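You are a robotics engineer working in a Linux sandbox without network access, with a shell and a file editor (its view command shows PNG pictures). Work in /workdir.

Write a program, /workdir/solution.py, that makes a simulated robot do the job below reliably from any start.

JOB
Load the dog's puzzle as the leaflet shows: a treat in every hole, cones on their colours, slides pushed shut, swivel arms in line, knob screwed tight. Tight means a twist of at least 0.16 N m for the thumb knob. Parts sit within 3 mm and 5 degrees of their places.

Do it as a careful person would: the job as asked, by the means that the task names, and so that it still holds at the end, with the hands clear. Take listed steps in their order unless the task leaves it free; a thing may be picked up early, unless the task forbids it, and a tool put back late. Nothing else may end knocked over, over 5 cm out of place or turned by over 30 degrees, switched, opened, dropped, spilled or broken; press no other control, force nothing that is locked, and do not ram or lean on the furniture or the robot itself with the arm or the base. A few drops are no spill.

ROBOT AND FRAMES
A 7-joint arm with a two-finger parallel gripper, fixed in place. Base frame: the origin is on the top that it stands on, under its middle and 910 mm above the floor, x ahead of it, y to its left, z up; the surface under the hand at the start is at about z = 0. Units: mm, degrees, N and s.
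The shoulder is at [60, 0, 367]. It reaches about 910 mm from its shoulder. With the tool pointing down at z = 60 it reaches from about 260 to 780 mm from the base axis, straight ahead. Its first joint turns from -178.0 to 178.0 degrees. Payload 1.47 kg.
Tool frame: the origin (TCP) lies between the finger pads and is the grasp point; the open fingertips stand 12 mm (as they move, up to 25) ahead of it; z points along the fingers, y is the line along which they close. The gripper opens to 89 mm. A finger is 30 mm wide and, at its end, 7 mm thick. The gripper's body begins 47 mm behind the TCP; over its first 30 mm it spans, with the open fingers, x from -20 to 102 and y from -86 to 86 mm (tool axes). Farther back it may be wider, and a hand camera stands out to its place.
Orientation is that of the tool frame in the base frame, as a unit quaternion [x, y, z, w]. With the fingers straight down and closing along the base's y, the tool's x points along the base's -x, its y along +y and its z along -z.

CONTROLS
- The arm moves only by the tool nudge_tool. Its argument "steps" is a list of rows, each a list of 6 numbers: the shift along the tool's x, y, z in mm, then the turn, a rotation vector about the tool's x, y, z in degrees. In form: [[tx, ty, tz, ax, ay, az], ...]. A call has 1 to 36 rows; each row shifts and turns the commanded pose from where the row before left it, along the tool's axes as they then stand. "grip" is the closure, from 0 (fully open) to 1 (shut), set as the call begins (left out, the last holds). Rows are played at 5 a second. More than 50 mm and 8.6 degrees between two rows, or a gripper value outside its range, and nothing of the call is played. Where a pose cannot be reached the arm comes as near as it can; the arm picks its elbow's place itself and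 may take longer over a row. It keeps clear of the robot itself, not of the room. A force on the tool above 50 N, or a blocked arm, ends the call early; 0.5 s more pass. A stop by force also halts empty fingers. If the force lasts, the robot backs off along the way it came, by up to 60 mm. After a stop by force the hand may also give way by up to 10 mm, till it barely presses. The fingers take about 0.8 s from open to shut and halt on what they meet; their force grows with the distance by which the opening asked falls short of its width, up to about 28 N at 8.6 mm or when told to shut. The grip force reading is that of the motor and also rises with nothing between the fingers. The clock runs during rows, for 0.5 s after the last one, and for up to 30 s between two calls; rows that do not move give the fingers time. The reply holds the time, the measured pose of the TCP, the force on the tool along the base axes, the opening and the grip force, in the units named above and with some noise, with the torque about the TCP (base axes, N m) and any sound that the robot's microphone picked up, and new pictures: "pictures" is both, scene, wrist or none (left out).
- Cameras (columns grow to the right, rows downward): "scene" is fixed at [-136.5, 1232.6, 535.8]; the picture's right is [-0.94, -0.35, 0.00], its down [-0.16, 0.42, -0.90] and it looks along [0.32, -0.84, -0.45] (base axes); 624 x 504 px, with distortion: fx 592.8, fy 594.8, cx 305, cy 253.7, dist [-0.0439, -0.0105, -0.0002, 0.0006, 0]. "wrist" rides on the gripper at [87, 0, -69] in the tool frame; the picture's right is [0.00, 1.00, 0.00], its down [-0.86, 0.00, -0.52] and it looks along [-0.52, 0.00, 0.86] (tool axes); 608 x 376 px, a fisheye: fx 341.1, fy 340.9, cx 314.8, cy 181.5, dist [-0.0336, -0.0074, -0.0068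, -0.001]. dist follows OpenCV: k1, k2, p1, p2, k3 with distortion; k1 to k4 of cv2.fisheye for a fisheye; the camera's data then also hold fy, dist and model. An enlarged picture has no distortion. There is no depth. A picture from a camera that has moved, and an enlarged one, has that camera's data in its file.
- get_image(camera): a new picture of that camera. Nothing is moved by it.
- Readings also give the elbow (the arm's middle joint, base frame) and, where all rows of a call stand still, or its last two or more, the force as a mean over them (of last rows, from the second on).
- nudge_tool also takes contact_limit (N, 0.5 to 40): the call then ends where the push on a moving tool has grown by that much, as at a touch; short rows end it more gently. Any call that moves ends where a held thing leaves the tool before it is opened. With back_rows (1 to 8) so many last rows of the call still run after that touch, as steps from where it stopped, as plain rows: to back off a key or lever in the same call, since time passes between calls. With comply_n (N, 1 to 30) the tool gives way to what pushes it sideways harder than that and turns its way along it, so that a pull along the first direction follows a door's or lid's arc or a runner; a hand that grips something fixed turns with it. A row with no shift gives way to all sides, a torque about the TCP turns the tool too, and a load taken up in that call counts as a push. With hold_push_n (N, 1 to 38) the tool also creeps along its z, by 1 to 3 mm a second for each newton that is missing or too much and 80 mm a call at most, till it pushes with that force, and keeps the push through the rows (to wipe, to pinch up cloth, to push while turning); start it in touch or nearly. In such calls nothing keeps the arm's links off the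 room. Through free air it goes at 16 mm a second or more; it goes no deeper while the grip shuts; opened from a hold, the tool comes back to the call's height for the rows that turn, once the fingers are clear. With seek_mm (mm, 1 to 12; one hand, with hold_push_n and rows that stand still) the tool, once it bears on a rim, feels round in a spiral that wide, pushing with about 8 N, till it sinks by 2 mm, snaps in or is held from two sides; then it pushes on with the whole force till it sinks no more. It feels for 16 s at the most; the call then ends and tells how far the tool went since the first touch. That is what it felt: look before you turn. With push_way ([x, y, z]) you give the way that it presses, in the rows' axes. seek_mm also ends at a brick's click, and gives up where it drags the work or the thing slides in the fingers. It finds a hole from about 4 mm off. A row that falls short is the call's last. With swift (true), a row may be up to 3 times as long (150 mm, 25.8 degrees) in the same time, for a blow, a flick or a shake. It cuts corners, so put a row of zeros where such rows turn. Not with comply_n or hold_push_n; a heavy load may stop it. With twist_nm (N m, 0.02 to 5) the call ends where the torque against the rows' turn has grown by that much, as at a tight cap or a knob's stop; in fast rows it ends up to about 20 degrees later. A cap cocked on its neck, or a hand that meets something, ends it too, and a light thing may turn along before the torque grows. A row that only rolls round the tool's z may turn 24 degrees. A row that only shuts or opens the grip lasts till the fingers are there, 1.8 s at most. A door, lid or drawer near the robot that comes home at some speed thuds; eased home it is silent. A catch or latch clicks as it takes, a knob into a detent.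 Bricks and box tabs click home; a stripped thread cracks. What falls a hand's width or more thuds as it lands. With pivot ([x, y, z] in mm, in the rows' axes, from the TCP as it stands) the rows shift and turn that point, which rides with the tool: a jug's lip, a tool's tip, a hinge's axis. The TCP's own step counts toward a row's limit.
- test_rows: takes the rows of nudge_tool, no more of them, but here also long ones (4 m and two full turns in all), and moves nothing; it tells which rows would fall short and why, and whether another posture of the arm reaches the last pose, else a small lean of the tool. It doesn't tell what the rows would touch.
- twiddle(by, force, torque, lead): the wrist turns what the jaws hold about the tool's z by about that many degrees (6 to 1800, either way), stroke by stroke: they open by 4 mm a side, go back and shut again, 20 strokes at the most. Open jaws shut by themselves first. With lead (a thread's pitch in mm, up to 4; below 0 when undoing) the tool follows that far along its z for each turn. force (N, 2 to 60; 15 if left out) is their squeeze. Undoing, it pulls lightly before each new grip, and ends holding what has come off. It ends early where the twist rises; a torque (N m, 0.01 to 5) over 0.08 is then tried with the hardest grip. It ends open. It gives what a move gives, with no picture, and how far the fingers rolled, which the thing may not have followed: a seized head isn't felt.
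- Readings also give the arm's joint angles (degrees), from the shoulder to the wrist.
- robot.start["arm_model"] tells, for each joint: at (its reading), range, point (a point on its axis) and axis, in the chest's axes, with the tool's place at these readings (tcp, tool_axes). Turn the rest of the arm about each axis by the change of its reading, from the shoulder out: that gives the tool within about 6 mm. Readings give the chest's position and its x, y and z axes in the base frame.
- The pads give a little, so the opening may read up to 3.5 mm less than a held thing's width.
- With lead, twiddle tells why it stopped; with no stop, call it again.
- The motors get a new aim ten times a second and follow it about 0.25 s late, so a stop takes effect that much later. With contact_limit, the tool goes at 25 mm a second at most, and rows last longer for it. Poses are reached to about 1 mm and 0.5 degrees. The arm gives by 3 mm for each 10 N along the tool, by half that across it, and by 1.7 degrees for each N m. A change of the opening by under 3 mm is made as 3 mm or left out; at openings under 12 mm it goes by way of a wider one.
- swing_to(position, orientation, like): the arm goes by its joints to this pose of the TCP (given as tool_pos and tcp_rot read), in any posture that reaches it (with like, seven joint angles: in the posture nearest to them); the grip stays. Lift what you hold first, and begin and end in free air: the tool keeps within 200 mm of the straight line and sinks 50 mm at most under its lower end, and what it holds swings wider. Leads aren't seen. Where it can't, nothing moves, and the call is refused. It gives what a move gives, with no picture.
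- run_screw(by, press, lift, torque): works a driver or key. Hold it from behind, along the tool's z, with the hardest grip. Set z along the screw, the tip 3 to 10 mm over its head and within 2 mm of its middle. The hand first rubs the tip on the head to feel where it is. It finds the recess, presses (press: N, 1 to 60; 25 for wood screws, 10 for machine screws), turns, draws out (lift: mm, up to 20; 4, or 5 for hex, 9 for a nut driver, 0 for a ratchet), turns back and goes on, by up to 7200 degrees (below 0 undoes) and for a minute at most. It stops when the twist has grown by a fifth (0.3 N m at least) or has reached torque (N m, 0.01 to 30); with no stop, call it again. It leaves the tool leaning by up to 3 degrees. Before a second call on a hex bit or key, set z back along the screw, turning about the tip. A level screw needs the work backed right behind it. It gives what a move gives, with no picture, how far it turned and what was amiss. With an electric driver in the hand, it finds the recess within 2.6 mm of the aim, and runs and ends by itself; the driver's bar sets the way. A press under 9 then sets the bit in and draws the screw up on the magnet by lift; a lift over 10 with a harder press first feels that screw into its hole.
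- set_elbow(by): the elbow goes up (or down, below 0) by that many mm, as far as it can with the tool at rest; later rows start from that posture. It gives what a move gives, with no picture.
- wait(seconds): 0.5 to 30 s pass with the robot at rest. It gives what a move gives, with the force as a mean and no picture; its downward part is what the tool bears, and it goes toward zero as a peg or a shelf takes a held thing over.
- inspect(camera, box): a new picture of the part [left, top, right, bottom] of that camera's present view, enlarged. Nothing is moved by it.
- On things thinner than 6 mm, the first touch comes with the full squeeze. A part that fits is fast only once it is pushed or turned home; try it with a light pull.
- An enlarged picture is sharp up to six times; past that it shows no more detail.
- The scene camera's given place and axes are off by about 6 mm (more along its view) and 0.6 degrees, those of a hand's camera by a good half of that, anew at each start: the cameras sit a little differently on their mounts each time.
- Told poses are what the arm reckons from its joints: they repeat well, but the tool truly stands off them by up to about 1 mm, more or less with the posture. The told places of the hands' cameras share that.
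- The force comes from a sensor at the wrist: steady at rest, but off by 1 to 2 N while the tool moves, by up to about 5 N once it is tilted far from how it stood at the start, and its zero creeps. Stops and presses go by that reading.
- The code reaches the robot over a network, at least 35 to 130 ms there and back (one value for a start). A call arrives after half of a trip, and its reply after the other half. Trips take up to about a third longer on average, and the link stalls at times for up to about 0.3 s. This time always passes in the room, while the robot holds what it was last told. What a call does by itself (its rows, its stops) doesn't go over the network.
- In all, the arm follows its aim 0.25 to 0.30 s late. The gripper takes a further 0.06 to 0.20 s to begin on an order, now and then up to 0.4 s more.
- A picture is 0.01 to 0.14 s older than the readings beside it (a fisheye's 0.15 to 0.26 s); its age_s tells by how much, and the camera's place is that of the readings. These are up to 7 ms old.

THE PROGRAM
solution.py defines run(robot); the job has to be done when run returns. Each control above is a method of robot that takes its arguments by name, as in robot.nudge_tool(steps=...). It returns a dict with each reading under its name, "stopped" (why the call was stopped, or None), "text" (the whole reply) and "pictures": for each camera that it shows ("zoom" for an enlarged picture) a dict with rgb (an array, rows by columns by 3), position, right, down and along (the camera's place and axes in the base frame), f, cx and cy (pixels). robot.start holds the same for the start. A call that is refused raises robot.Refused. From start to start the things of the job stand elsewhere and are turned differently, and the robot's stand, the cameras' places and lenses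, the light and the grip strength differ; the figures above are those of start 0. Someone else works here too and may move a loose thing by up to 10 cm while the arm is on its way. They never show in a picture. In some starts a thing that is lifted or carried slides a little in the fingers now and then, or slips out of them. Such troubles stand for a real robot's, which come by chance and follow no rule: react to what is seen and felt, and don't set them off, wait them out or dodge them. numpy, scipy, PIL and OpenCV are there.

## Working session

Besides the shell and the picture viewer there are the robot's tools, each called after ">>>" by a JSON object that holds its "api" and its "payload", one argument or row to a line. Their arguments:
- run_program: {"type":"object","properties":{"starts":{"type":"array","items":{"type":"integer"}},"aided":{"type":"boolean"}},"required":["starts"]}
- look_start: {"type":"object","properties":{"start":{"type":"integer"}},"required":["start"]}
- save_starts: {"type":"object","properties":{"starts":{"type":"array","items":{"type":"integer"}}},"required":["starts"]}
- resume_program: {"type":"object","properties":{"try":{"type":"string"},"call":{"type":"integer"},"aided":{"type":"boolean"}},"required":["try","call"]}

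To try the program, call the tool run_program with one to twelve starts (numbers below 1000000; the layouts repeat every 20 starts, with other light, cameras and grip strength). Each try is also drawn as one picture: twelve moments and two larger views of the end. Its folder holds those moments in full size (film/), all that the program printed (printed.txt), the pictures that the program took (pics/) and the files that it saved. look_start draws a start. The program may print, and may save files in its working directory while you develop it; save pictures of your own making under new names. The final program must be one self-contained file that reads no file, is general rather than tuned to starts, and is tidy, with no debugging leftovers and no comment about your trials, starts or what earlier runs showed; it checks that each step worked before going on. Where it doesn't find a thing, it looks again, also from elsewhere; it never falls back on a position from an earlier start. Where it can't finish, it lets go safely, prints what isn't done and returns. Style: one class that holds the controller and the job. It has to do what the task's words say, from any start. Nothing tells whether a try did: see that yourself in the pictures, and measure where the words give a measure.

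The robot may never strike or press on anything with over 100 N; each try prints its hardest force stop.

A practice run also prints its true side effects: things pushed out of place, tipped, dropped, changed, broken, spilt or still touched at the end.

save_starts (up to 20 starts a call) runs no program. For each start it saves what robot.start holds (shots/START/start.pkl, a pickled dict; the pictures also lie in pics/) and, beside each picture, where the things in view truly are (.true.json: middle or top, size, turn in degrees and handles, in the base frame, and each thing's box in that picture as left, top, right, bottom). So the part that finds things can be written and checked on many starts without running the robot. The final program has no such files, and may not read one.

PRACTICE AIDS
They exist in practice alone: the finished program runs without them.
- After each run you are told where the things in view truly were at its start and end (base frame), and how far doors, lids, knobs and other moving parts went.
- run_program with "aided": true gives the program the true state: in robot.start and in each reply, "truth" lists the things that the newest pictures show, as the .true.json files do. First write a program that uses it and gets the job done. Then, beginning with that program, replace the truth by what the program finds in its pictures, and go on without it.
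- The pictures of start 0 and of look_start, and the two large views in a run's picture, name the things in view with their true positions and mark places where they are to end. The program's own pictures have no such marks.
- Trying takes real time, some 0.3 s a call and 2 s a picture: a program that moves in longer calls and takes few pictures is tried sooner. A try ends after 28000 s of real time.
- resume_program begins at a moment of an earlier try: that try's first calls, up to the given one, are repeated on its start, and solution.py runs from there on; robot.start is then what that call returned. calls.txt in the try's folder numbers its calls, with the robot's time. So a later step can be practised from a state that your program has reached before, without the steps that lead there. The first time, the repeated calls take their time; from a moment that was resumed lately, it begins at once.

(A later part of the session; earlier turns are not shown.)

```bash
cd /workdir; cat src/c_move.py
```

```text
class PuzzleLoader:
    """The controller and the job."""

    def __init__(self, robot):
        self.robot, self.state, self.at_rest = robot, robot.start, None
        self.aim = self.tool()              # the pose last commanded
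        self.hand_eye = np.eye(4)           # correction of the camera's mount, in the tool frame
        self.balance = np.ones(3, np.float32)
        self.counter_warmth = 0.03
        self.base = self.held = None
        self.loose, self.seated = [], []
        self.balked = []                    # tool poses that proved to be out of reach
        self.ground = np.zeros(MAP_SIZE, np.float32)
        self.elbow_room = np.full(MAP_SIZE, 500, np.float32)    # distance to bulky things
        self.tabletop = self.in_view = self.in_the_open = None
        self.lens = self.record(robot.start['pictures']['wrist'])
        model, chest = robot.start['arm_model'], shift(*robot.start['chest position'])
        chest[:3, :3] = np.transpose(robot.start['chest axes'])
        tcp = shift(*model['tcp'])
        tcp[:3, :3] = Rotation.from_matrix(np.transpose(model['tool_axes'])).as_matrix()
        self.arm = Record(at=np.array(model['at']), limits=np.transpose(model['range']),
                          points=carry(chest, np.array(model['point'])), tool=chest @ tcp,
                          axes=unit(np.array(model['axis']) @ chest[:3, :3].T))
        self.shoulder = self.arm.points[0]
        self.redraw()

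    # ---------------------------------------------------------------- the arm and the hand

    def tool(self):
        pose = shift(*self.state['tool_pos'])
        pose[:3, :3] = Rotation.from_quat(self.state['tcp_rot']).as_matrix()
        return pose

    @staticmethod
    def fingertip(opening):
        """How far the fingertips stand ahead of the TCP; they swing on links."""
        return np.sqrt(57.4 ** 2 - (opening - 17) ** 2 / 4) - 32.2

    def fingers(self, opening):
        tip, half = self.fingertip(opening), opening / 2
        return [body for side in (-1, 1) for body in (
            block(-15, 15, side * half, side * (half + 7), tip - 39, tip),
            block(-9, 9, side * (half + 7), side * (half + 14), tip - 39, tip - 11),
            block(-15, 15, side * (half + 1), side * (half + 18), tip - 52, tip - 39),
            block(-15, 15, side * (half - 8), side * (half + 42), tip - 100, tip - 52))]

    def forward(self, joints):
        """Tool poses, and the joints' places and axes, for rows of joint angles."""
        frames, places, axes = np.eye(4) + np.zeros((len(joints), 1, 1)), [], []
        for point, axis, angle in zip(self.arm.points, self.arm.axes, (joints - self.arm.at).T):
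            places.append(frames[:, :3, :3] @ point + frames[:, :3, 3])
            axes.append(frames[:, :3, :3] @ axis)
            frames = frames @ (shift(*point) @ turn(axis, angle) @ shift(*-point))
        return frames @ self.arm.tool, np.stack(places, 1), np.stack(axes, 1)

    def inverse(self, poses, seed=None):
        """Elbow-up joint angles for rows of tool poses, and whether they reach them."""
        if seed is None:
            joints = np.tile([0.0, 10, 0, 120, 0, 50, 0], (len(poses), 1))
            joints[:, 0] = heading(poses[:, :3, 3] - 200 * poses[:, :3, 2] - self.shoulder)
            rest = self.forward(joints)[0][:, :3, :3].swapaxes(1, 2) @ poses[:, :3, :3]
            joints[:, 6] = np.degrees(np.arctan2(rest[:, 1, 0] - rest[:, 0, 1],
                                                 rest[:, 0, 0] + rest[:, 1, 1]))
        else:
            joints = seed + np.zeros((len(poses), 7))
        freedom = np.array([1, 1, 0.15, 1, 1, 1, 1])
        low, high = self.arm.limits + np.array([[2], [-2]])
        low[3] = 33                         # short of the stretched elbow
        for _ in range(30):
            now, places, axes = self.forward(joints)
            error = gap(now, poses) * [1, 1, 1, 3.5, 3.5, 3.5]
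            slope = np.dstack([np.radians(np.cross(axes, now[:, None, :3, 3] - places)), 3.5 * axes])
            slope = slope * freedom[:, None]
            pull = np.linalg.solve(slope.swapaxes(1, 2) @ slope + 0.02 * np.eye(6), error[..., None])
            change = freedom * (slope @ pull)[..., 0]
            change /= np.maximum(1, abs(change).max(1, keepdims=True) / 20)
            joints = np.clip(joints + change, low, high)
            if abs(change).max() < 0.02:
                break
        return joints, norm(error) < 1

    def line(self, goals, pace=40.0, **options):
        """Moves the tool straight to a pose or through several, pace mm a row; False if stopped."""
        poses = [self.aim]
        for goal in np.reshape(goals, (-1, 4, 4)):
            poses += list(between(poses[-1], goal, pace, 6))
        while len(poses) > 1:
            rows = [gap(np.eye(4), np.linalg.inv(before) @ after).tolist()
                    for before, after in zip(poses, poses[1:37])]
            self.state = self.robot.nudge_tool(steps=rows, **options)
            poses = poses[len(rows):]
            self.aim = poses[0]
            if self.state['stopped'] or norm(gap(self.tool(), self.aim)) > 12:
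                self.aim = self.tool()
                return False
        return True

    def feel(self, goal, pace=5.0, force=4.0):
        """A slow straight move that ends at the first touch; False if it did touch."""
        return self.line(goal, pace, contact_limit=force)

    def rise(self, height):
        return self.line(shift(z=height) @ self.aim, 15)

    def trim(self, goal):
        """Works off the arm's own positioning error."""
        for _ in range(3):
            error = gap(self.tool(), goal)
            if norm(error[:2]) < 0.25 and abs(error[2]) < 0.5 and norm(error[3:]) < 0.35:
                return
            self.feel(moved(self.aim, 0.8 * error))

    def open_to(self, opening):
        grip = float(np.clip(1 - opening / FULL_OPENING, 0, 1))
        self.state = self.robot.nudge_tool(steps=[[0.0] * 6], grip=grip)

    def legs(self, start, end):
        """The way between two (pose, posture) stops: straight if the hand hardly turns, or else
        by the joints, in legs short enough to stay near the straight line."""
        (first, one), (last, other) = start, end
        straight = norm(gap(first, last)[3:]) < 15 and abs(other[0] - one[0]) < 12
        if straight:
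            poses = between(first, last, 30, 4)
            joints = np.linspace(one, other, len(poses) + 1)[1:]
        else:
            joints = np.linspace(one, other, int(abs(other - one).max() / 5) + 5)[1:]
            poses = np.r_[self.forward(joints[:-1])[0], last[None]]
        rising = straight and unit((last - first)[:3, 3])[2] > 0.95
        hazard, tight = self.hazard(np.r_[first[None], poses], np.r_[one[None], joints], rising)
        tight = tight[1:] | tight[:-1]
        return [Record(poses=poses[part], posture=joints[part[-1]], straight=straight,
                       tight=tight[part], cost=(hazard[1:] + 1.5 * tight)[part].sum())
                for part in np.array_split(np.arange(len(poses)), abs(other[0] - one[0]) // 65 + 1)]

    def follow(self, leg):
        """Moves along a leg: briskly in the open, by touch where there is little room."""
        tight = leg.tight
        if not (leg.straight or tight.any()):
            goal = leg.poses[-1]
            try:
                self.state = self.robot.swing_to(
                    position=goal[:3, 3].tolist(), like=leg.posture.tolist(),
                    orientation=Rotation.from_matrix(goal[:3, :3]).as_quat().tolist())
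                self.aim = self.tool() if self.state['stopped'] else goal
                return not self.state['stopped']
            except self.robot.Refused:
                tight = ~tight
        trail = np.r_[self.aim[None], leg.poses]
        for run in np.split(np.arange(len(tight)), np.flatnonzero(np.diff(tight)) + 1):
            if not (self.feel(leg.poses[run], 30, 10) if tight[run[0]] else self.line(leg.poses[run])):
                self.line(trail[max(norm(gap(self.aim, trail)).argmin() - 1, 0)], 5)
                return False
        return True

    def travel(self, goal):
        """Takes the hand to a pose through free air, as high as the way needs; False if it can't."""
        (end,), (reached,) = self.inverse(goal[None])
        if not reached:
            return False
        start, top = np.array(self.state['joint angles']), max(self.aim[2, 3], goal[2, 3])
        best, route = np.inf, None
        for extra, level in enumerate([None, *np.minimum(top + np.arange(0, 360, 40), max(top, 440))]):
            if 6 * extra >= best:
                break
            stops = [] if level is None else [*self.above(self.aim, start, level),
                                              *self.above(goal, end, level)]
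            stops = [(self.aim, start), *stops, (goal, end)]
            legs = [leg for pair in zip(stops, stops[1:]) for leg in self.legs(*pair)]
            cost = 6 * extra + sum(leg.cost for leg in legs)
            if cost < best:
                best, route = cost, legs
        return all(self.follow(leg) for leg in route)

    def above(self, pose, joints, level):
        """A waypoint over a pose at the given level, moved toward mid reach if need be."""
        if level - pose[2, 3] < 15:
            return []
        radial = (pose[:3, 3] - self.shoulder) * [1, 1, 0]
        offsets = np.linspace(0, 1, 9)[:, None] * (430 * unit(radial) - radial)
        poses = shift(offsets[:, 0], offsets[:, 1], level - pose[2, 3]) @ pose
        postures, reached = self.inverse(poses, joints)
        reached &= self.cramped(postures) <= max(self.cramped(joints[None])[0], 5)
        return [(poses[index], postures[index]) for index in np.flatnonzero(reached)[:1]]

    # ---------------------------------------------------------------- keeping clear

    def likeliest(self, kind):
        """The most credible loose parts of a kind, as many as must still lie about."""
        left = PARTS[kind].count - sum(seat.kind == kind for seat in self.seated)
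        left -= bool(self.held and self.held.kind == kind)
        parts = [part for part in self.loose if part.kind == kind]
        return sorted(parts, key=lambda part: -part.merit)[:left]

    def bodies(self, without=None):
        """The convex bodies of the base and the parts, each with its pose."""
        things = [(self.base, BASE)] if self.base is not None else []
        things += [(self.base @ seat.pose, PARTS[seat.kind]) for seat in self.seated]
        things += [(part.pose, model) for kind, model in PARTS.items()
                   for part in self.likeliest(kind) if part is not without]
        return [(pose, body) for pose, model in things for body in model.solids]

    def redraw(self, without=None):
        """Draws the height maps (1 mm cells), widened by several margins."""
        heights = self.ground.copy()

        def stamp(pose, body, combine=np.maximum):
            corners = carry(pose, body.corners)
            cells = corners[:, :2] - MAP_CORNER
            low = np.clip(cells.min(0), 0, MAP_SIZE).astype(int)
            patch = heights[low[0]:max(int(cells[:, 0].max()) + 2, 0),
                            low[1]:max(int(cells[:, 1].max()) + 2, 0)]
            if patch.size:
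                inside = self.footprint(body, pose, patch.shape, MAP_CORNER + low, 1)
                patch[inside] = combine(patch[inside], corners[:, 2].max())

        for index, (pose, body) in enumerate(self.bodies(without)):
            stamp(pose, body)
            if index == 0 and self.base is not None:
                stamp(self.base, CHANNEL, np.minimum)
        for body in STAND:
            stamp(np.eye(4), body)
        self.heights = {0: heights}
        for narrow, wide in ((0, 2), (2, 6), (6, 12)):
            self.heights[wide] = cv2.dilate(self.heights[narrow], self.disc(wide - narrow))
        for margin in (22, 45):
            coarse = cv2.dilate(self.heights[12][::4, ::4], self.disc((margin - 10) // 4))
            self.heights[margin] = coarse.repeat(4, 0).repeat(4, 1)

    @staticmethod
    def read(layer, points):
        """A map's values under some points."""
        cells = np.clip((points[..., :2] - MAP_CORNER + 0.5).astype(int), 0, np.array(MAP_SIZE) - 1)
        return layer[cells[..., 0], cells[..., 1]]

    def depth(self, margin, points):
        """How far the deepest of the points lies under the height map with that margin."""
        return (self.read(self.heights[margin], points) - points[..., 2]).max(-1)

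    def crowding(self, points, margin):
        """A cost for points that come within a margin of the bulky things on the counter."""
        room = np.maximum(self.read(self.elbow_room, points), points[..., 2] - CLUTTER_HEIGHT)
        room = room.min(-1)
        return 0.4 * np.maximum(margin - room, 0) + 5 * np.maximum(margin - 22 - room, 0)

    @staticmethod
    def lattice(bodies, spacing):
        """Points on the faces of the bodies' bounding boxes."""
        points = []
        for body in bodies:
            low, high = body.corners.min(0), body.corners.max(0)
            ticks = [np.linspace(a, b, int(np.ceil((b - a) / spacing)) + 1) for a, b in zip(low, high)]
            box = np.stack(np.meshgrid(*ticks), -1).reshape(-1, 3)
            points.append(box[((box == low) | (box == high)).any(1)])
        return np.vstack(points)

    def hand_points(self, opening):
        """Points on the fingers' ends, and on the rest of the hand."""
        fingers = self.fingers(opening)
        return (self.lattice(fingers[0:2] + fingers[4:6], 8),
                self.lattice(fingers[2:4] + fingers[6:8] + PALM, 19))

    def cramped(self, joints):
        """A cost for postures that twist the wrist or bring the links near the room or the pole."""
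        places = self.forward(joints)[1][:, :, None]
        share = np.linspace(0, 1, 5)[:, None]
        upper, fore, wrist = (places[:, a] + share * (places[:, b] - places[:, a])
                              for a, b in ((1, 3), (3, 5), (5, 6)))
        links = np.concatenate([fore[:, 2:], wrist], 1)
        pole = norm(np.concatenate([upper, fore], 1)[..., :2] - POLE).min(1)
        return (5 * np.maximum(POLE_CLEARANCE - pole, 0) + self.crowding(links, 70)
                + 0.5 * np.maximum(self.depth(45, links) + 45, 0)
                + np.maximum(abs(joints[:, 4]) - 70, 0) / 5)

    def hazard(self, poses, joints, rising=False):
        """A cost for poses in which the hand, its load or the arm pass things closely,
        and in which of them there is too little room to move fast."""
        points = np.vstack(self.hand_points(self.state['gripper_width']))
        if self.held:
            load = self.lattice(PARTS[self.held.kind].solids, 15)
            points = np.r_[points, carry(self.held.offset, load)]
        points, cramped = carry(poses, points), self.cramped(joints)
        cost = (np.clip(self.depth(22, points) + 20, 0, 20) + self.crowding(points, 30)
                + 10 * np.clip(self.depth(6, points) + 5, 0, 40) + cramped)
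        low = (self.depth(45, points) > -12) | (points[..., 2].min(-1) < PARTS_HEIGHT)
        return cost, (self.crowding(points, 50) > 0) | (cramped > 8) | (low & (not rising))
```

```bash
cd /workdir; cat src/b_see.py
```

```text
    # ---------------------------------------------------------------- pictures

    def eye(self, view):
        """The camera's pose for a picture, with the calibration applied."""
        return view.tool @ self.hand_eye @ view.mount

    def project(self, view, points):
        eye = self.eye(view)
        local = (points - eye[:3, 3]) @ eye[:3, :3]
        if view.fisheye is None:
            scale = 1 / np.maximum(local[..., 2], 1e-3)
        else:
            off_axis = np.hypot(local[..., 0], local[..., 1]) + 1e-9
            angle = np.arctan2(off_axis, local[..., 2])
            scale = angle * np.polyval(view.fisheye, np.minimum(angle, 1.15) ** 2) / off_axis
        return (view.centre + view.focal * scale[..., None] * local[..., :2]).astype(np.float32)

    def record(self, picture):
        """Keeps a picture together with the state of the hand that took it."""
        camera = shift(*picture['position'])
        camera[:3, :3] = np.c_[picture['right'], picture['down'], picture['along']]
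        camera[:3, :3] = Rotation.from_matrix(camera[:3, :3]).as_matrix()
        fisheye = picture.get('model') == 'fisheye'
        tool = self.tool()
        hand = [(tool, body) for body in self.fingers(self.state['gripper_width'])]
        if self.held:
            hand += [(tool @ self.held.offset, body) for body in PARTS[self.held.kind].solids]
        return Record(rgb=picture['rgb'], tool=tool, mount=np.linalg.inv(tool) @ camera,
                      hand=hand, blurs={}, masks=None,
                      centre=np.array([picture['cx'], picture['cy']]),
                      focal=np.array([picture['f'], picture.get('fy', picture['f'])]),
                      fisheye=np.r_[picture['dist'][3::-1], 1] if fisheye else None)

    def settle(self):
        """Lets the arm come to rest; a picture is older than the readings beside it."""
        if self.state is not self.at_rest:
            self.state = self.at_rest = self.robot.wait(seconds=0.6)

    def photo(self):
        self.settle()
        return self.record(self.robot.get_image(camera='wrist')['pictures']['wrist'])

    def close_up(self, points, margin):
        """An enlarged picture of the given points, or the whole view if they are outside it."""
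        self.settle()
        self.lens.tool = self.tool()
        pixels = self.project(self.lens, points)
        pad = margin * self.lens.focal[0] / norm(points.mean(0) - self.eye(self.lens)[:3, 3])
        middle = (pixels.min(0) + pixels.max(0)) / 2
        half = max(np.ptp(pixels, axis=0).max() / 2 + pad, 45)
        low = np.maximum(middle - half, 0)
        high = np.minimum(middle + half, self.lens.rgb.shape[1::-1])
        if min(high - low) < 40:
            return self.photo()
        box = [int(edge) for edge in (*low, *high)]
        return self.record(self.robot.inspect(camera='wrist', box=box)['pictures']['zoom'])

    def silhouette(self, view, bodies, grow=0):
        """The pixels that placed convex bodies cover."""
        mask = np.zeros(view.rgb.shape[:2], np.uint8)
        eye = self.eye(view)
        for pose, body in bodies:
            points = carry(pose, body.edges[:, :3])
            points = points[unit(points - eye[:3, 3]) @ eye[:3, 2] > 0.2]
            if len(points) > 2:
                hull = cv2.convexHull(self.project(view, points).round().astype(np.int32))
                cv2.fillConvexPoly(mask, hull, 1)
        return cv2.dilate(mask, self.disc(grow)) > 0

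    @staticmethod
    def disc(radius):
        return cv2.getStructuringElement(cv2.MORPH_ELLIPSE, (2 * radius + 1, 2 * radius + 1))

    def colours(self, view):
        """How much each pixel of a wide picture looks like each material, from 0 to 1.

        Red minus blue in linear light is the main cue, since glare leaves it unchanged.
        """
        if view.masks is None:
            light = (cv2.GaussianBlur(view.rgb.astype(np.float32), (0, 0), 0.8) / 255) ** 2.2
            red, green, blue = np.moveaxis(light * self.balance + 2e-4, 2, 0)
            hue = (green - blue) / np.maximum(red - blue, 1e-4)
            reddish = (hue > 0) & (hue < 0.42) & (red > 1.35 * green)
            plain = reddish & (red < 0.2) & (red > 0.008)
            if plain.mean() > 0.08:
                self.counter_warmth = np.median((red - blue)[plain])
            warmth, bright = (red - blue) / self.counter_warmth, green / self.counter_warmth
            grey = (red < 1.3 * green) & (green < 1.3 * red) & (green < 1.7 * blue)
            view.masks = {
                'red': (red > 6.5 * green) & (hue < 0.08) & (warmth > 1.5),
                'yellow': (green > 6 * blue) & (hue > 0.4) & (red > green) & (warmth > 3),
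                'green': (green > 2.1 * red) & (green > 1.5 * blue),
                'blue': (blue > 2.2 * green) & (green > 1.8 * red),
                'brown': (reddish & (hue > 0.08)) * np.clip((warmth - 1.2) / 1.3, 0, 1),
                'white': grey & (bright > 4.5),
                'black': (abs(warmth) < 0.4) & (bright < 1.1) & (red < 1.6 * green),
                'wood': (hue > 0.38) & (hue < 0.72) & (red > 2.1 * blue) & (warmth > 3),
                'mat': (green > 1.15 * red) & (abs(blue / green - 1.4) < 0.55) & (warmth < -0.1),
                'counter': reddish & (warmth < 2.5),
            }
            surface = (view.masks['counter'] | view.masks['mat']).astype(np.uint8)
            labels, _ = ndimage.label(cv2.morphologyEx(surface, cv2.MORPH_CLOSE, self.disc(1)))
            area = np.bincount(labels.ravel())[labels]
            view.surface = view.masks['counter'] & (area > 8000) | view.masks['mat'] & (area > 100)
            stand = self.silhouette(view, [(np.eye(4), body) for body in STAND], 1)
            view.usable = ~self.silhouette(view, view.hand, 8) & ~stand & (view.rgb.max(2) > 0)
        return view.masks

    # ---------------------------------------------------------------- fitting models

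    @staticmethod
    def hidden(points, eye, bodies):
        """Which points lie behind one of the placed convex bodies."""
        behind = np.zeros(len(points), bool)
        for pose, body in bodies:
            normals = body.normals @ pose[:3, :3].T
            depth = body.offsets - 0.3 - (points - pose[:3, 3]) @ normals.T
            rate = (eye - points) @ normals.T + 1e-9
            enter = np.where(rate < 0, depth / rate, 0).max(1)
            behind |= np.maximum(enter, 0) < np.where(rate > 0, depth / rate, 1).min(1)
        return behind

    def outline(self, model, pose, view, cover):
        """The model's edge points that a picture shows, as rows in the model's frame."""
        eye = self.eye(view)[:3, 3]
        edges = model.edges
        toward = carry(np.linalg.inv(pose), eye[None]) - edges[:, :3]
        left, right = (toward * edges[:, 6:9]).sum(1) > 0, (toward * edges[:, 9:12]).sum(1) > 0
        edges = edges[(left != right) | (left & (edges[:, 13] > 0))]
        points = carry(pose, edges[:, :3])
        pixels = self.project(view, points)
        inside = ((pixels > 4) & (pixels < np.array(view.rgb.shape[1::-1]) - 5)).all(1)
        own = [(pose, body) for body in model.solids] if len(model.solids) > 1 else []
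        robot = view.hand + [(np.eye(4), PLATE)]
        return edges[inside][~self.hidden(points[inside], eye, own + robot + list(cover))]

    @staticmethod
    def blurred(view, level):
        """A picture blurred by some half octaves, and the size of the steps that its grain makes."""
        if level not in view.blurs:
            width = 0.7 * 2 ** (level / 2)
            image = cv2.GaussianBlur(view.rgb + np.float32(2), (0, 0), width)
            span = max(round(2 * width), 1)
            root = np.sqrt(image[::span, ::span])
            view.blurs[level] = image, np.quantile(norm(np.diff(root, axis=0)), 0.3)
        return view.blurs[level]

    def find_edges(self, view, pose, edges, reach):
        """Seeks a colour step across each edge point, within reach mm."""
        points = carry(pose, edges[:, :3])
        sight = points - self.eye(view)[:3, 3]
        run = edges[:, 12:13] * edges[:, 3:6] @ pose[:3, :3].T
        across = np.cross(unit(sight), run)
        length = norm(across)
        across = unit(across)
        pixel = norm(sight).mean() / view.focal[0]
        stride = max(reach / 7, 0.4 * pixel, 0.08)
        blur = max(0, int(round(2 * np.log2(stride / pixel))) + 1)
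        image, grain = self.blurred(view, blur)
        ticks = np.arange(-9, 10) * stride
        probes = points[:, None] + ticks[:, None] * across[:, None]
        profile = np.mean([cv2.remap(image, self.project(view, probes + side * run[:, None]), None,
                                     cv2.INTER_LINEAR, borderMode=cv2.BORDER_REPLICATE)
                           for side in (-0.33, 0, 0.33)], 0)
        profile /= 2 * np.sqrt(profile.mean(1, keepdims=True))     # so that dark edges count too
        change = norm(profile[:, 2:] - profile[:, :-2])
        summit = (change[:, 1:-1] >= change[:, :-2]) & (change[:, 1:-1] > change[:, 2:])
        merit = summit * np.sqrt(change[:, 1:-1]) * np.exp(-(np.arange(-7, 8) / 6.5) ** 2)
        row, best = np.arange(len(points)), merit.argmax(1)
        before, peak, after = change[row, best], change[row, best + 1], change[row, best + 2]
        fraction = 0.5 * (before - after) / np.minimum(before - 2 * peak + after, -1e-6)
        offset = ticks[best + 2] + stride * np.clip(fraction, -0.5, 0.5)
        trust = summit[row, best] * np.clip((peak - 0.04 - 2 * grain) / (0.1 + 2 * grain), 0, 1)
        return Record(points=points, sight=sight, across=across, offset=offset, trust=trust,
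                      length=length, stride=stride, pixel=pixel)

    def fit(self, model, pose, views, reaches=(5, 3, 2, 1.2, 0.8), slack=(9,) * 6, cover=(),
            axes=np.eye(3), calibrate=False):
        """Moves a model until its edges lie on those in the pictures.

        slack is how far the pose may stray, in shifts along and turns about the given axes.
        Each of several pictures may drift a little, as the arm's told poses do.
        Returns the pose and the share of the model's visible edges that were found.
        """
        start, drifts = pose, np.zeros((len(views), 3))
        basis = np.kron(np.eye(2), axes)
        stiffness = np.diag(np.r_[np.zeros(6), ([1 / 64] * 3 + [1] * 3) if calibrate else [1e9] * 6,
                                  np.full(drifts.size, 2 if len(views) > 1 else 1e9)])
        stiffness[:6, :6] = basis @ np.diag(1 / np.square(slack)) @ basis.T
        for reach in (*reaches, None):
            hits, slopes = [], []
            for index, (view, drift) in enumerate(zip(views, drifts)):
                placed = shift(*drift) @ pose
                edges = self.outline(model, placed, view, cover)
                if len(edges) > 5:
                    hit = self.find_edges(view, placed, edges, reach or 1.5)
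                    lever = np.radians(np.cross(hit.points - pose[:3, 3], hit.across))
                    swivel = np.radians(np.cross(hit.points - view.tool[:3, 3], hit.across))
                    hits.append(hit)
                    slopes.append(np.c_[hit.across, lever, -hit.across @ view.tool[:3, :3],
                                        -swivel @ view.tool[:3, :3],
                                        np.kron(np.eye(len(views))[index], hit.across)])
            if not hits:
                return pose, 0.0
            offset, trust, length, stride, pixel = (
                np.concatenate([getattr(hit, name) + 0 * hit.offset for hit in hits])
                for name in ('offset', 'trust', 'length', 'stride', 'pixel'))
            if reach is None:
                return pose, (length * trust)[abs(offset) < 0.35 + 0.45 * pixel].sum() / length.sum()
            slopes = np.vstack(slopes)
            strayed = np.r_[gap(start, pose), gap(np.eye(4), self.hand_eye) * calibrate, drifts.ravel()]
            change = np.zeros(len(strayed))
            for loose in (6, 3, 2, 1.5):
                miss = (offset - slopes @ change) / (loose * stride)
                weight = trust * length / 4 / (1 + miss ** 2) ** 2 / (0.04 + 4 * stride ** 2)
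                change = np.linalg.solve((slopes.T * weight) @ slopes + stiffness,
                                         (slopes.T * weight) @ offset - stiffness @ strayed)
            pose, drifts = moved(pose, change[:6]), drifts + change[12:].reshape(-1, 3)
            if calibrate:
                self.hand_eye = step(change[6:12]) @ self.hand_eye

    # ---------------------------------------------------------------- maps from above

    @staticmethod
    def grid(pitch, z=0.0):
        """The points of a map of the workspace, rows along x and columns along y."""
        x, y = (corner + np.arange(0, size, pitch) for corner, size in zip(MAP_CORNER, MAP_SIZE))
        return np.stack(np.broadcast_arrays(x[:, None], y, z), -1)

    def from_above(self, views, layers, z, pitch=2):
        """Blends picture masks on a level plane, trusting steep views most.

        layers(view) gives the masks and the pixels that count. Returns the maps and their weight.
        """
        points = self.grid(pitch, z)
        total, weight = 0, np.zeros(points.shape[:2], np.float32)
        for view in views:
            masks, valid = layers(view)
            eye = self.eye(view)[:3, 3]
            span = (eye[:2, None] + np.array([-1.2, 1.2]) * eye[2] - MAP_CORNER[:, None]) / pitch
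            window = tuple(slice(max(int(low), 0), max(int(high), 1)) for low, high in span)
            pixels = self.project(view, points[window])
            layer = np.zeros(weight.shape + (len(masks) + 1,), np.float32)
            for index, mask in enumerate([*masks, True]):
                layer[window + (index,)] = cv2.remap((mask * valid).astype(np.float32), pixels,
                                                     None, cv2.INTER_LINEAR)
            layer[window] *= unit(eye - points[window])[..., 2:] ** 8
            total, weight = total + layer[..., :-1], weight + layer[..., -1]
        return np.moveaxis(total, 2, 0) / (weight + 0.004), weight

    def footprint(self, model, pose, size, corner, pitch, grow=0):
        """The cells of a map that lie under a placed model, widened by grow mm."""
        cells = (carry(pose, model.corners)[:, :2] - corner) / pitch
        mask = np.zeros(size, np.uint8)
        cv2.fillConvexPoly(mask, cv2.convexHull((8 * cells[:, ::-1]).astype(np.int32)), 1, shift=3)
        return cv2.dilate(mask, self.disc(int(round(grow / pitch)))) > 0

    @staticmethod
    def contours(channels, faint):
        """A map's edges as unit vectors of twice their angle, shorter for steps under faint."""
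        along, across = (np.gradient(channels, axis=axis) for axis in (1, 2))
        vectors = np.array([along ** 2 - across ** 2, 2 * along * across]).sum(1)
        return vectors / ((along ** 2 + across ** 2).sum(0) + faint ** 2)

    def matches(self, tint, picture, model, pitch, least):
        """Yields the level poses where maps show the model's colour and outline, best first."""
        half = int((norm(model.corners[:, :2]).max() + 12) / pitch)
        patch = (2 * half + 1,) * 2, -half * pitch, pitch
        rows, columns = np.nonzero(tint > 0.3)
        if len(rows) == 0:
            return
        window = np.s_[max(rows.min() - half, 0):rows.max() + half,
                       max(columns.min() - half, 0):columns.max() + half]
        contours = self.contours(picture[:, window[0], window[1]], 0.3)

        def overlap(layer, kernel):
            return cv2.filter2D(layer, -1, kernel, borderType=cv2.BORDER_CONSTANT)

        best, best_yaw = np.zeros((2,) + tint.shape, np.float32)
        for yaw in [0] if model.round else np.arange(0, 180, 360 / half / 2):
            inner, near, far = (self.footprint(model, turn(Z, yaw), *patch, grow)
                                for grow in (0, 3, 10))
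            inside, around = (overlap(tint[window], cells / cells.sum())
                              for cells in (inner, far & ~near))
            rim = self.contours(cv2.GaussianBlur(inner * 1.0, (0, 0), 0.6)[None], 0.4)
            outlined = sum(map(overlap, contours, rim / np.hypot(*rim).sum()))
            response = (inside - 0.9 * around) / 2 + outlined * np.clip(3 * inside, 0, 1)
            best_yaw[window][response > best[window]] = yaw
            best[window] = np.maximum(best[window], response)
        while best.max() > least:
            cell = np.unravel_index(best.argmax(), best.shape)
            pose = shift(*MAP_CORNER + pitch * np.array(cell)) @ turn(Z, best_yaw[cell])
            yield pose, best[cell]
            best[self.footprint(model, pose, best.shape, MAP_CORNER, pitch, 8)] = 0

    def usable(self, view, points):
        """Which points lie in a wide picture, and not behind the robot."""
        pixels = self.project(view, points)[None]
        return cv2.remap(view.usable.astype(np.uint8), pixels, None, cv2.INTER_NEAREST)[0] > 0

    def sample(self, views, points):
        """The median colour, in linear light, that pictures show at some points."""
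        colours = []
        for view in views:
            seen = cv2.remap(view.rgb, self.project(view, points)[None], None, cv2.INTER_LINEAR)
            colours.append(seen[0, self.usable(view, points)])
        return (np.median(np.vstack(colours + [np.full((1, 3), 128)]), 0) / 255) ** 2.2

    def spot_base(self, views):
        """The rough pose of the base in wide pictures, or None."""
        (wood,), _ = self.from_above(
            views, lambda view: ([self.colours(view)['wood']], view.usable), DECK, 4)
        wood = cv2.morphologyEx(wood, cv2.MORPH_CLOSE, self.disc(9))
        for pose, _ in self.matches(wood, 3 * wood[None], BASE, 4, 0.4):
            def redness(side):
                rings = [circle(25, side * 110, y, DECK)[:, :3] for y in (-70, -5, 5, 70)]
                red, green, _ = self.sample(views, carry(pose, np.vstack(rings)))
                return red / green
            return pose @ turn(Z, 0 if redness(-1) > redness(1) else 180)
        return None
```

```bash
cd /workdir; cat src/d_scene.py src/e_plan.py
```

```text
    # ---------------------------------------------------------------- finding things

    def sweep(self, stations):
        """Wide pictures from high above, at stations of (bearing, radius, tool pitch)."""
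        views = []
        for bearing, radius, pitch in stations:
            pose = (shift(*self.shoulder[:2], 420) @ turn(Z, bearing) @ shift(x=radius)
                    @ turn(Y, -pitch) @ FLIP)
            if self.travel(pose):
                views.append(self.photo())
        return views

    def survey(self, offset=0):
        """Pictures of all the counter within reach: a near round, and a far one where it goes on."""
        bearings = np.arange(-130, 120, 40) + offset
        if abs(self.state['joint angles'][0] - 110) < abs(self.state['joint angles'][0] + 130):
            bearings = bearings[::-1]
        views = self.sweep((bearing, 440, 12) for bearing in bearings)
        (surface,), _ = self.from_above(views, self.surface, 0, 4)
        surface = surface.repeat(4, 0).repeat(4, 1)
        arc = turn(Z, np.arange(-20, 21))[:, :3, 0] * 590
        far = [bearing for bearing in bearings[::-1] + 20 if self.read(
            surface, carry(shift(*self.shoulder) @ turn(Z, bearing), arc)).mean() > 0.15]
        return views + self.sweep((bearing, 540, 40) for bearing in far)

    def surface(self, view):
        self.colours(view)
        return [view.surface], view.usable

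    def calibrate(self, views):
        """Finds the base, then the camera's true mount from several looks at it."""
        self.base = self.spot_base(views)
        if self.base is None:
            return False
        deck = np.array([(x, y, DECK) for x in range(-60, 61, 6) for y in range(-25, 96, 6)])
        colour = self.sample(views, carry(self.base, deck))
        self.balance = np.clip(BASE_TINT * colour[1] / colour, 0.7, 1.4).astype(np.float32)
        self.chart(views)
        radial = self.base[:3, 3] - self.shoulder
        spot = (shift(*self.shoulder[:2]) @ turn(Z, heading(radial))
                @ shift(x=max(norm(radial[:2]) + 30, 290)))
        middle = self.base[:3, 3] + DECK * Z
        poses = [spot @ shift(z=200) @ turn(Z, yaw) @ FLIP for yaw in (-135, -45, 45, 135)]
        poses += [self.facing(middle, heading(radial) + yaw, pitch, 330)
                  for yaw, pitch in ((70, 25), (0, -15), (-70, 25))]
        looks = [self.photo() for pose in poses if self.travel(pose)]
        rough = self.spot_base(looks)
        if len(looks) < 4 or rough is None:
            return False
        self.base, score = self.fit(BASE, rough, looks, (12, 12, 8, 8, 5, 5, 3, 2, 1.5, 1, 1),
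                                    slack=(30, 30, 0.5, 0.05, 0.05, 10), calibrate=True)
        views += looks
        return score > 0.55

    def facing(self, point, yaw, pitch, distance):
        """Tool poses from which the camera sees a point just above its picture's middle."""
        sight = (self.lens.mount @ turn(X, 7))[:3, 2]
        target = self.lens.mount[:3, 3] + distance * sight
        return shift(*point) @ turn(Z, yaw) @ turn(Y, -pitch) @ FLIP @ shift(*-target)

    def chart(self, views):
        """Maps the counter and its mats anew from survey pictures."""
        for view in views:
            view.masks = None
        (surface,), _ = self.from_above(views, self.surface, 0, 4)
        (mats,), _ = self.from_above(
            views, lambda view: ([self.colours(view)['mat']], view.usable), MAT_HEIGHT)
        self.ground[:] = 0
        for outline in self.patches(mats > 0.5, 2, 10000):
            cv2.fillConvexPoly(self.ground, outline, MAT_HEIGHT)
        self.tabletop = np.zeros(MAP_SIZE, np.uint8)
        for outline in self.patches(surface > 0.6, 4, 50000, merge=True):
            cv2.fillConvexPoly(self.tabletop, outline, 1)
        self.in_view, self.in_the_open = np.zeros((2,) + mats.shape, bool)
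        self.carve(views)

    def patches(self, mask, pitch, least, merge=False):
        """Rectangles, in map cells, round a mask's patches of at least that area."""
        mask = cv2.morphologyEx(mask.astype(np.uint8), cv2.MORPH_OPEN, self.disc(4))
        outlines = [outline * pitch for outline
                    in cv2.findContours(mask, cv2.RETR_EXTERNAL, cv2.CHAIN_APPROX_SIMPLE)[0]
                    if cv2.contourArea(outline) * pitch ** 2 > least]
        if merge and outlines:
            outlines = [np.vstack(outlines)]
        return [cv2.boxPoints(cv2.minAreaRect(outline)).round().astype(np.int32)
                for outline in outlines]

    def carve(self, views):
        """Bulky things stand where none of the pictures so far has shown the counter."""
        for view in views:
            (clear,), weight = self.from_above([view], self.surface, 5)
            self.in_view |= weight > 0.03
            self.in_the_open |= (weight > 0.03) & (clear > 0.5)
        hidden = self.in_view & ~self.in_the_open & (self.tabletop[::2, ::2] > 0)
        known = [(self.base, BASE), (np.eye(4), PLATE)]
        known += [(part.pose, PARTS[part.kind]) for part in self.loose if part.merit > CREDIBLE]
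        for pose, model in known:
            hidden &= ~self.footprint(model, pose, hidden.shape, MAP_CORNER, 2, 10)
        hidden = cv2.morphologyEx(hidden.astype(np.uint8), cv2.MORPH_CLOSE, self.disc(3))
        core = ndimage.distance_transform_edt(hidden) > 23
        bulky = hidden * (ndimage.distance_transform_edt(~core) < 40) * core.any()
        bulky = ndimage.binary_fill_holes(cv2.morphologyEx(bulky, cv2.MORPH_CLOSE, self.disc(22)))
        room = ndimage.distance_transform_edt(~bulky) - ndimage.distance_transform_edt(bulky)
        room = 2 * room if bulky.any() else room + 500
        self.elbow_room = room.astype(np.float32).repeat(2, 0).repeat(2, 1)
        self.redraw()

    def take_stock(self, views):
        """Brings the list of loose parts up to date wherever these wide pictures show the counter."""
        fixed = [(self.base, body) for body in BASE.solids[1:] + WELLS]
        fixed += self.seated_bodies()
        for view in views:
            self.colours(view)
            view.free = ~self.silhouette(view, fixed, 3)
            view.tones = list(np.moveaxis(np.sqrt(view.rgb + np.float32(2)), 2, 0))
        vacant = (self.tabletop[::2, ::2] > 0) & (norm(self.grid(2) - self.shoulder) < REACH)
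        area = vacant.shape, MAP_CORNER, 2
        stock = [part for part in self.loose if part.merit > CREDIBLE and self.lies_there(part, views)]
        doubted = [part for part in self.loose if not any(part is other for other in stock)]
        for part in stock:
            vacant &= ~self.footprint(PARTS[part.kind], part.pose, *area, 3)
        for kind, model in PARTS.items():
            if model.count == sum(seat.kind == kind for seat in self.seated):
                continue
            radii = norm(model.corners[:, :2])
            brim = model.corners[radii > radii.max() - 0.1, 2].max()
            maps, weight = self.from_above(
                views, lambda view: ([view.masks[model.colour] * view.free, *view.tones], view.usable),
                cv2.blur(self.ground[::2, ::2], (5, 5)) + brim)
            known = [part for part in doubted if part.kind == kind]
            tint = maps[0] * vacant * (self.elbow_room[::2, ::2] > (-25 if model.round else -60))
            for rough, match in islice(self.matches(tint, maps[1:], model, 2, 0.45), model.count + 4):
                part = min(known, key=lambda old: self.apart(old, rough), default=None)
                if part is not None and self.apart(part, rough) < 8 + model.width / 4:
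                    known = [old for old in known if old is not part]
                else:
                    part = self.recognise(kind, rough, match, views)
                if part is not None:
                    stock.append(part)
            stock += [part for part in known
                      if weight[self.footprint(model, part.pose, *area, 8)].min() < 0.1]
            for part in stock:
                if part.kind == kind and part.merit > 1.1:
                    vacant &= ~self.footprint(model, part.pose, *area, 3)
        self.loose = stock
        self.carve(views)

    def nearest(self, views, point):
        """The closest of the wide pictures that show a point."""
        return sorted((view for view in views if self.usable(view, point[None])[0]),
                      key=lambda view: norm(self.eye(view)[:3, 3] - point))[:4]

    def lies_there(self, part, views):
        """Whether wide pictures show a part's edges in its known place, or can't tell."""
        point, cover = self.middle(part), self.neighbours(part)
        views = [view for view in self.nearest(views, point)
                 if norm(self.eye(view)[:3, 3] - point) < 600
                 and not self.hidden(point[None], self.eye(view)[:3, 3], cover)[0]]
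        return not views or self.fit(PARTS[part.kind], part.pose, views, (4, 3, 2, 1.5),
                                     slack=(4, 4, 1, 2, 2, 4), cover=cover)[1] > FAIR_FIT

    @staticmethod
    def middle(part):
        return carry(part.pose, PARTS[part.kind].middle[None])[0]

    def apart(self, part, pose):
        return norm((self.middle(part) - pose[:3, 3])[:2])

    def resting(self, model, point, yaw, lean):
        """The pose of a part that lies with its middle over a point."""
        pose = shift(*point[:2]) @ turn(Z, yaw) @ turn(Y, lean) @ shift(*-model.middle)
        floor = self.read(self.ground, point)
        if (abs(carry(np.linalg.inv(self.base), point[None])[0, :2]) < (150, 105)).all():
            floor = DECK
        return shift(z=floor - carry(pose, model.corners)[:, 2].min()) @ pose

    def recognise(self, kind, rough, match, views):
        """A new loose part, if the edges in the pictures bear out a patch of its colour."""
        model, point = PARTS[kind], rough[:3, 3]
        pose, score = self.fit(model, self.resting(model, point, heading(rough[:, 0]), 0),
                               self.nearest(views, point), (7, 5, 3, 2, 1.5), slack=(9, 9, 3, 4, 4, 15))
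        merit = match + score
        if merit < 1.6:                     # the leaflet shows likenesses of the parts
            merit += min(self.read(self.elbow_room, point) + 8, 0) / 50
        return Record(kind=kind, pose=pose, merit=merit, misses=0) if merit > 0.95 else None

    def neighbours(self, part):
        """The bodies that may hide some of a loose part."""
        return [(pose, body) for pose, body in self.bodies(part)
                if norm(pose[:3, 3] - part.pose[:3, 3]) < 230]

    @staticmethod
    def settled(model, pose):
        """A measured pose made level if it nearly is; a round part gets a level y axis."""
        if tilt(pose) < (6 if model.round else 2):
            attitude = turn(Z, heading(pose[:, 0]))
        elif model.round:
            attitude = turn(Z, heading(pose[:, 2])) @ turn(Y, tilt(pose))
        else:
            return pose
        return shift(*carry(pose, model.middle[None])[0]) @ attitude @ shift(*-model.middle)

    def measure(self, part, views):
        """Fits a part in close pictures, trying the ways in which it can lie; returns the score."""
        model, point = PARTS[part.kind], self.middle(part)
        cover, yaw = self.neighbours(part), heading(part.pose[:, 0])
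        rounds = [[part.pose] + [self.resting(model, point, yaw + quarter, 0)
                                 for quarter in ((0, 90) if part.kind == 'slide' else (0,))],
                  [self.resting(model, point + 8 * side, yaw, 0)
                   for side in turn(Z, yaw + np.arange(0, 360, 60))[:, :3, 0]],
                  [self.resting(model, point, yaw, lean) for lean in model.rests[1:]
                   for yaw in range(0, 360, 30)]]
        best = 0.0
        for starts in rounds:
            for start in starts:
                pose, score = self.fit(model, start, views, (6, 4, 3, 2, 1.2, 0.8, 0.6),
                                       slack=(9, 9, 9, 20, 20, 20), cover=cover)
                if score > best:
                    best, part.pose = score, self.settled(model, pose)
            if best > GOOD_FIT:
                break
        return best

    def viewpoints(self, part, earlier):
        """Tool poses with a clear sight of a part, from a new side if there are earlier views."""
        point = self.middle(part)
        self.redraw(part)
        yaws, pitches = np.meshgrid(np.arange(0, 360, 20), (-10, 5, 20, 35, 50))
        poses = np.vstack([self.facing(point, yaws.ravel(), pitches.ravel(), distance)
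                           for distance in (240, 310)])
        joints, reached = self.inverse(poses)
        eyes = (poses @ self.lens.mount)[:, :3, 3]
        sight = point + np.linspace(0.1, 1, 25)[:, None] * (eyes - point)[:, None]
        cost = (abs(joints - self.state['joint angles']).max(1) / 30 + norm(eyes - point) / 40
                + self.crowding(sight[:, 3:], 10) + 10 * (self.depth(6, sight) > 0))
        for view in earlier:
            cosine = unit(eyes - point) @ unit(self.eye(view)[:3, 3] - point)
            cost += np.maximum(40 - np.degrees(np.arccos(np.clip(cosine, -1, 1))), 0)
        self.redraw()
        hazard, tight = self.hazard(poses, joints)
        order = np.argsort(cost + hazard + 2 * tight)
        return poses[order[(reached & (hazard < 15))[order]][:5]]

    def study(self, part):
        """Looks at a loose part from two sides, following it if it has been moved.

        Returns the part as it lies now, with its close pictures, or None.
        """
        views = []
        for _ in range(4):
            if not any(self.travel(pose) for pose in self.viewpoints(part, views)):
                break
            self.take_stock([self.photo()])
            if not any(other is part for other in self.loose):
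                near = [other for other in self.loose
                        if other.kind == part.kind and self.apart(other, part.pose) < 130]
                if not near:
                    return None
                part, views = min(near, key=lambda other: self.apart(other, part.pose)), []
            views.append(self.close_up(carry(part.pose, PARTS[part.kind].corners), 14))
            if len(views) > 1 and self.measure(part, views[-2:]) > FAIR_FIT:
                part.merit = 2.0
                return part
        part.merit = min(part.merit, 1.5) - 0.6
        return None

    # ---------------------------------------------------------------- planning grasps

    def grasps(self, model):
        """Tool poses in a part's frame, by orientation and placement, and how poorly they hold."""
        spin, pitch = np.reshape(np.meshgrid(model.spins, np.arange(-130, 131, 10)), (2, -1, 1))
        aside, height = np.reshape(np.meshgrid(model.aside, np.arange(2, model.side[1] + 7, 2)), (2, -1))
        tip = self.fingertip(model.width)
        holds = turn(Z, spin) @ shift(aside, 0, height) @ turn(Y, pitch) @ FLIP @ shift(z=-tip)
        length = deepest = 0
        for x in np.arange(-model.span, model.span + 1, 4):
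            side = shift(x, 0, np.arange(*model.side, 0.5) + 0.25)[:, :3, 3]
            local = carry(np.linalg.inv(holds), side)
            on_pad = np.clip((14 - abs(local[..., 0])) / 7, 0, 1) * (local[..., 2] < tip - 1.5)
            length = np.maximum(length, 0.5 * on_pad.sum(-1))
            deepest = np.maximum(deepest, (on_pad * (tip - local[..., 2])).max(-1))
        corner = height - 15 * abs(np.sin(np.radians(pitch)))
        return holds, (30 / (length + 0.01) + abs(aside) / 4 + 2 * np.maximum(7 - deepest, 0)
                       + BLOCKED * ((length < 3.5) | (corner < model.lowest)))

    def hand_strain(self, poses, model, fall):
        """Costs for rows of tool poses round a part, and how far each has to be raised."""
        ends, rest = self.hand_points(model.width + PLAY)
        ends[:, 2] += self.fingertip(model.width) - self.fingertip(model.width + PLAY)
        ends = carry(poses, ends)
        sunk = self.depth(2, ends) + 1.5
        lift = np.clip(sunk, 0, fall)
        clear = sunk <= fall
        ends, rest = (points + lift[clear, None, None] * Z
                      for points in (ends[clear], carry(poses[clear], rest)))
        cost = np.full(len(poses), BLOCKED)
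        cost[clear] = (lift[clear] + np.clip(self.depth(6, ends) + 3.5, 0, 8)
                       + BLOCKED * (self.depth(6, rest) > -2)
                       + 2 * np.clip(self.depth(12, rest) + 8, 0, 15)
                       + 0.2 * np.clip(self.depth(22, rest) + 20, 0, 30)
                       + self.crowding(np.concatenate([ends[:, ::7], rest], 1), 30))
        return cost, lift

    def arm_strain(self, poses):
        """Costs for rows of tool poses that the arm has to come down to."""
        joints, reached = self.inverse(poses)
        reached &= self.inverse(shift(z=70) @ poses, joints)[1]
        margin = np.minimum(joints - self.arm.limits[0], self.arm.limits[1] - joints).min(1)
        cost = self.cramped(joints) + np.maximum(13 - margin, 0) ** 2 / 4 + abs(joints[:, 6]) / 200
        for pose in self.balked:
            way = gap(pose, poses)
            cost += 50 * ((norm(way[:, :2]) < 30) & (norm(way[:, 3:]) < 18))
        return cost + BLOCKED * ~reached

    def strain(self, places, holds, wanted, model, steepest, fall=0):
        """Costs and lifts, by orientation, placement and place, of holding a part at some places.

        Only the wanted holds are weighed, and only with the tool tilted by steepest at most.
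        """
        poses = places @ holds[:, :, None]
        lean = tilt(poses @ FLIP)
        live = wanted[..., None] & (lean <= steepest)
        cost, lift = np.full(live.shape, BLOCKED), np.zeros(live.shape)
        cells = np.argwhere(live)
        for first in range(0, len(cells), 1000):
            chunk = tuple(cells[first:first + 1000].T)
            cost[chunk], lift[chunk] = self.hand_strain(poses[chunk], model, fall)
        cost += (lean / 10) ** 2
        way, place = np.nonzero(cost.min(1) < BLOCKED)
        if len(way):
            best = way, cost.argmin(1)[way, place], place
            cost[way, :, place] += self.arm_strain(shift(z=lift[best]) @ poses[best])[:, None]
        return cost, lift

    @staticmethod
    def spins(model):
        """The turns about its axis that leave a part as it was."""
        return turn(Z, np.arange(0, 360, 15 if model.round else 180))

    def target(self, seat):
        """All the ways in which a part may take its seat."""
        routes = self.base @ seat.routes[:, None] @ self.spins(PARTS[seat.kind])[:, None]
        return Record(routes=np.vstack(routes), cost=0, fall=seat.fall, coaxial=seat.kind == 'knob')

    def spare_target(self, model, pose):
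        """Poses on free, level spots in which a part can be left for a better grasp."""
        points = self.grid(20).reshape(-1, 3)
        points = points[abs(norm((points - self.shoulder)[:, :2]) - 440) < 110]
        points[:, 2] = self.read(self.ground, points)
        cost = norm(points - pose[:3, 3]) / 25 + self.crowding(points[:, None], 170)
        rim = points[:, None] + turn(Z, np.arange(0, 360, 15))[:, :3, 0] * 180
        cost += 40 * (self.read(self.tabletop, rim) == 0).mean(1)
        for radius, penalty in ((0, BLOCKED), (22, BLOCKED), (45, 200), (70, 20), (100, 4)):
            ring = points[:, None] + turn(Z, np.arange(0, 360, 15))[:, :3, 0] * radius
            uneven = self.read(self.heights[12], ring) != points[:, 2:]
            uneven |= self.read(self.ground, ring) != points[:, 2:]
            cost += penalty * (uneven | (self.read(self.tabletop, ring) == 0)).any(1)
        leans = {0: 0, model.rights: 8}
        leans.update({lean: 20 + lean / 5 for lean in model.rests if 80 < lean < tilt(pose) + 10})
        places, costs = [], []
        for _ in range(2):
            spot, spot_cost = points[cost.argmin()], cost.min()
            cost += 500 * (norm(points - spot) < 150)
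            for lean, lean_cost in leans.items():
                poses = np.array([self.resting(model, spot, yaw, lean) for yaw in range(0, 360, 30)])
                later = np.zeros(len(poses))
                if lean > 80:           # it must lie so that it can be stood up next
                    hold = (shift(z=model.side[1]) @ turn(Y, 50 - lean) @ turn(Z, 180) @ FLIP
                            @ shift(z=-self.fingertip(model.width)))
                    later = self.arm_strain(poses @ hold) + self.crowding(
                        carry(poses @ hold, self.hand_points(model.width)[1]), 40)
                places += [poses, poses @ turn(Z, 180)]
                costs += [later + spot_cost + lean_cost] * 2
        return Record(routes=np.vstack(places)[:, None], cost=np.concatenate(costs),
                      fall=2 * model.round, coaxial=False)

    def put_strain(self, target, holds, wanted, model, steepest):
        """Costs and lifts, by orientation, placement and route, of bringing a part to a target."""
        if target.coaxial:
            wanted = wanted & (norm(np.linalg.inv(holds)[..., :2, 3]) < 1.5)
            steepest = 2.5
        costs, lifts = zip(*(self.strain(places, holds, wanted, model, steepest, target.fall)
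                             for places in target.routes.swapaxes(0, 1)))
        return np.max(costs, 0) + target.cost, lifts[0]

    def plan(self, part, seat):
        """The grasp that takes a part best to its seat, or else to a spare spot; None if none does."""
        model = PARTS[part.kind]
        holds, slackness = self.grasps(model)
        spins = self.spins(model)
        self.redraw(part)
        best = Record(cost=400, hold=None)
        for steepest, direct, enough in ((22, True, 40), (66, True, 90), (66, False, 0)):
            if direct:
                picks, _ = self.strain(part.pose @ spins, holds, slackness < BLOCKED, model, steepest)
            target = self.target(seat) if direct else self.spare_target(model, part.pose)
            cost = slackness + picks.min(2)
            puts, _ = self.put_strain(target, holds, cost < best.cost, model, steepest)
            cost += puts.min(2) + (0 if direct else 50)
            index = np.unravel_index(cost.argmin(), cost.shape)
            if cost[index] < best.cost:
                best = Record(cost=cost[index], hold=holds[index], direct=direct,
                              spin=spins[picks[index].argmin()])
            if best.cost < enough:
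                break
        self.redraw()
        return None if best.hold is None else best

    def best_put(self, target):
        """The best route and lift for the part as it is held, or None if there is none."""
        hold = np.linalg.inv(self.held.offset)
        cost, lift = self.put_strain(target, hold[None, None], np.ones((1, 1), bool),
                                     PARTS[self.held.kind], 70)
        swivel = norm(gap(self.aim, target.routes[:, 0] @ hold)[:, 3:])
        cost = cost[0, 0] + swivel / 60 + 12 * (swivel > 6)
        index = cost.argmin()
        return None if cost[index] > 400 else shift(z=lift[0, 0, index]) @ target.routes[index]
```

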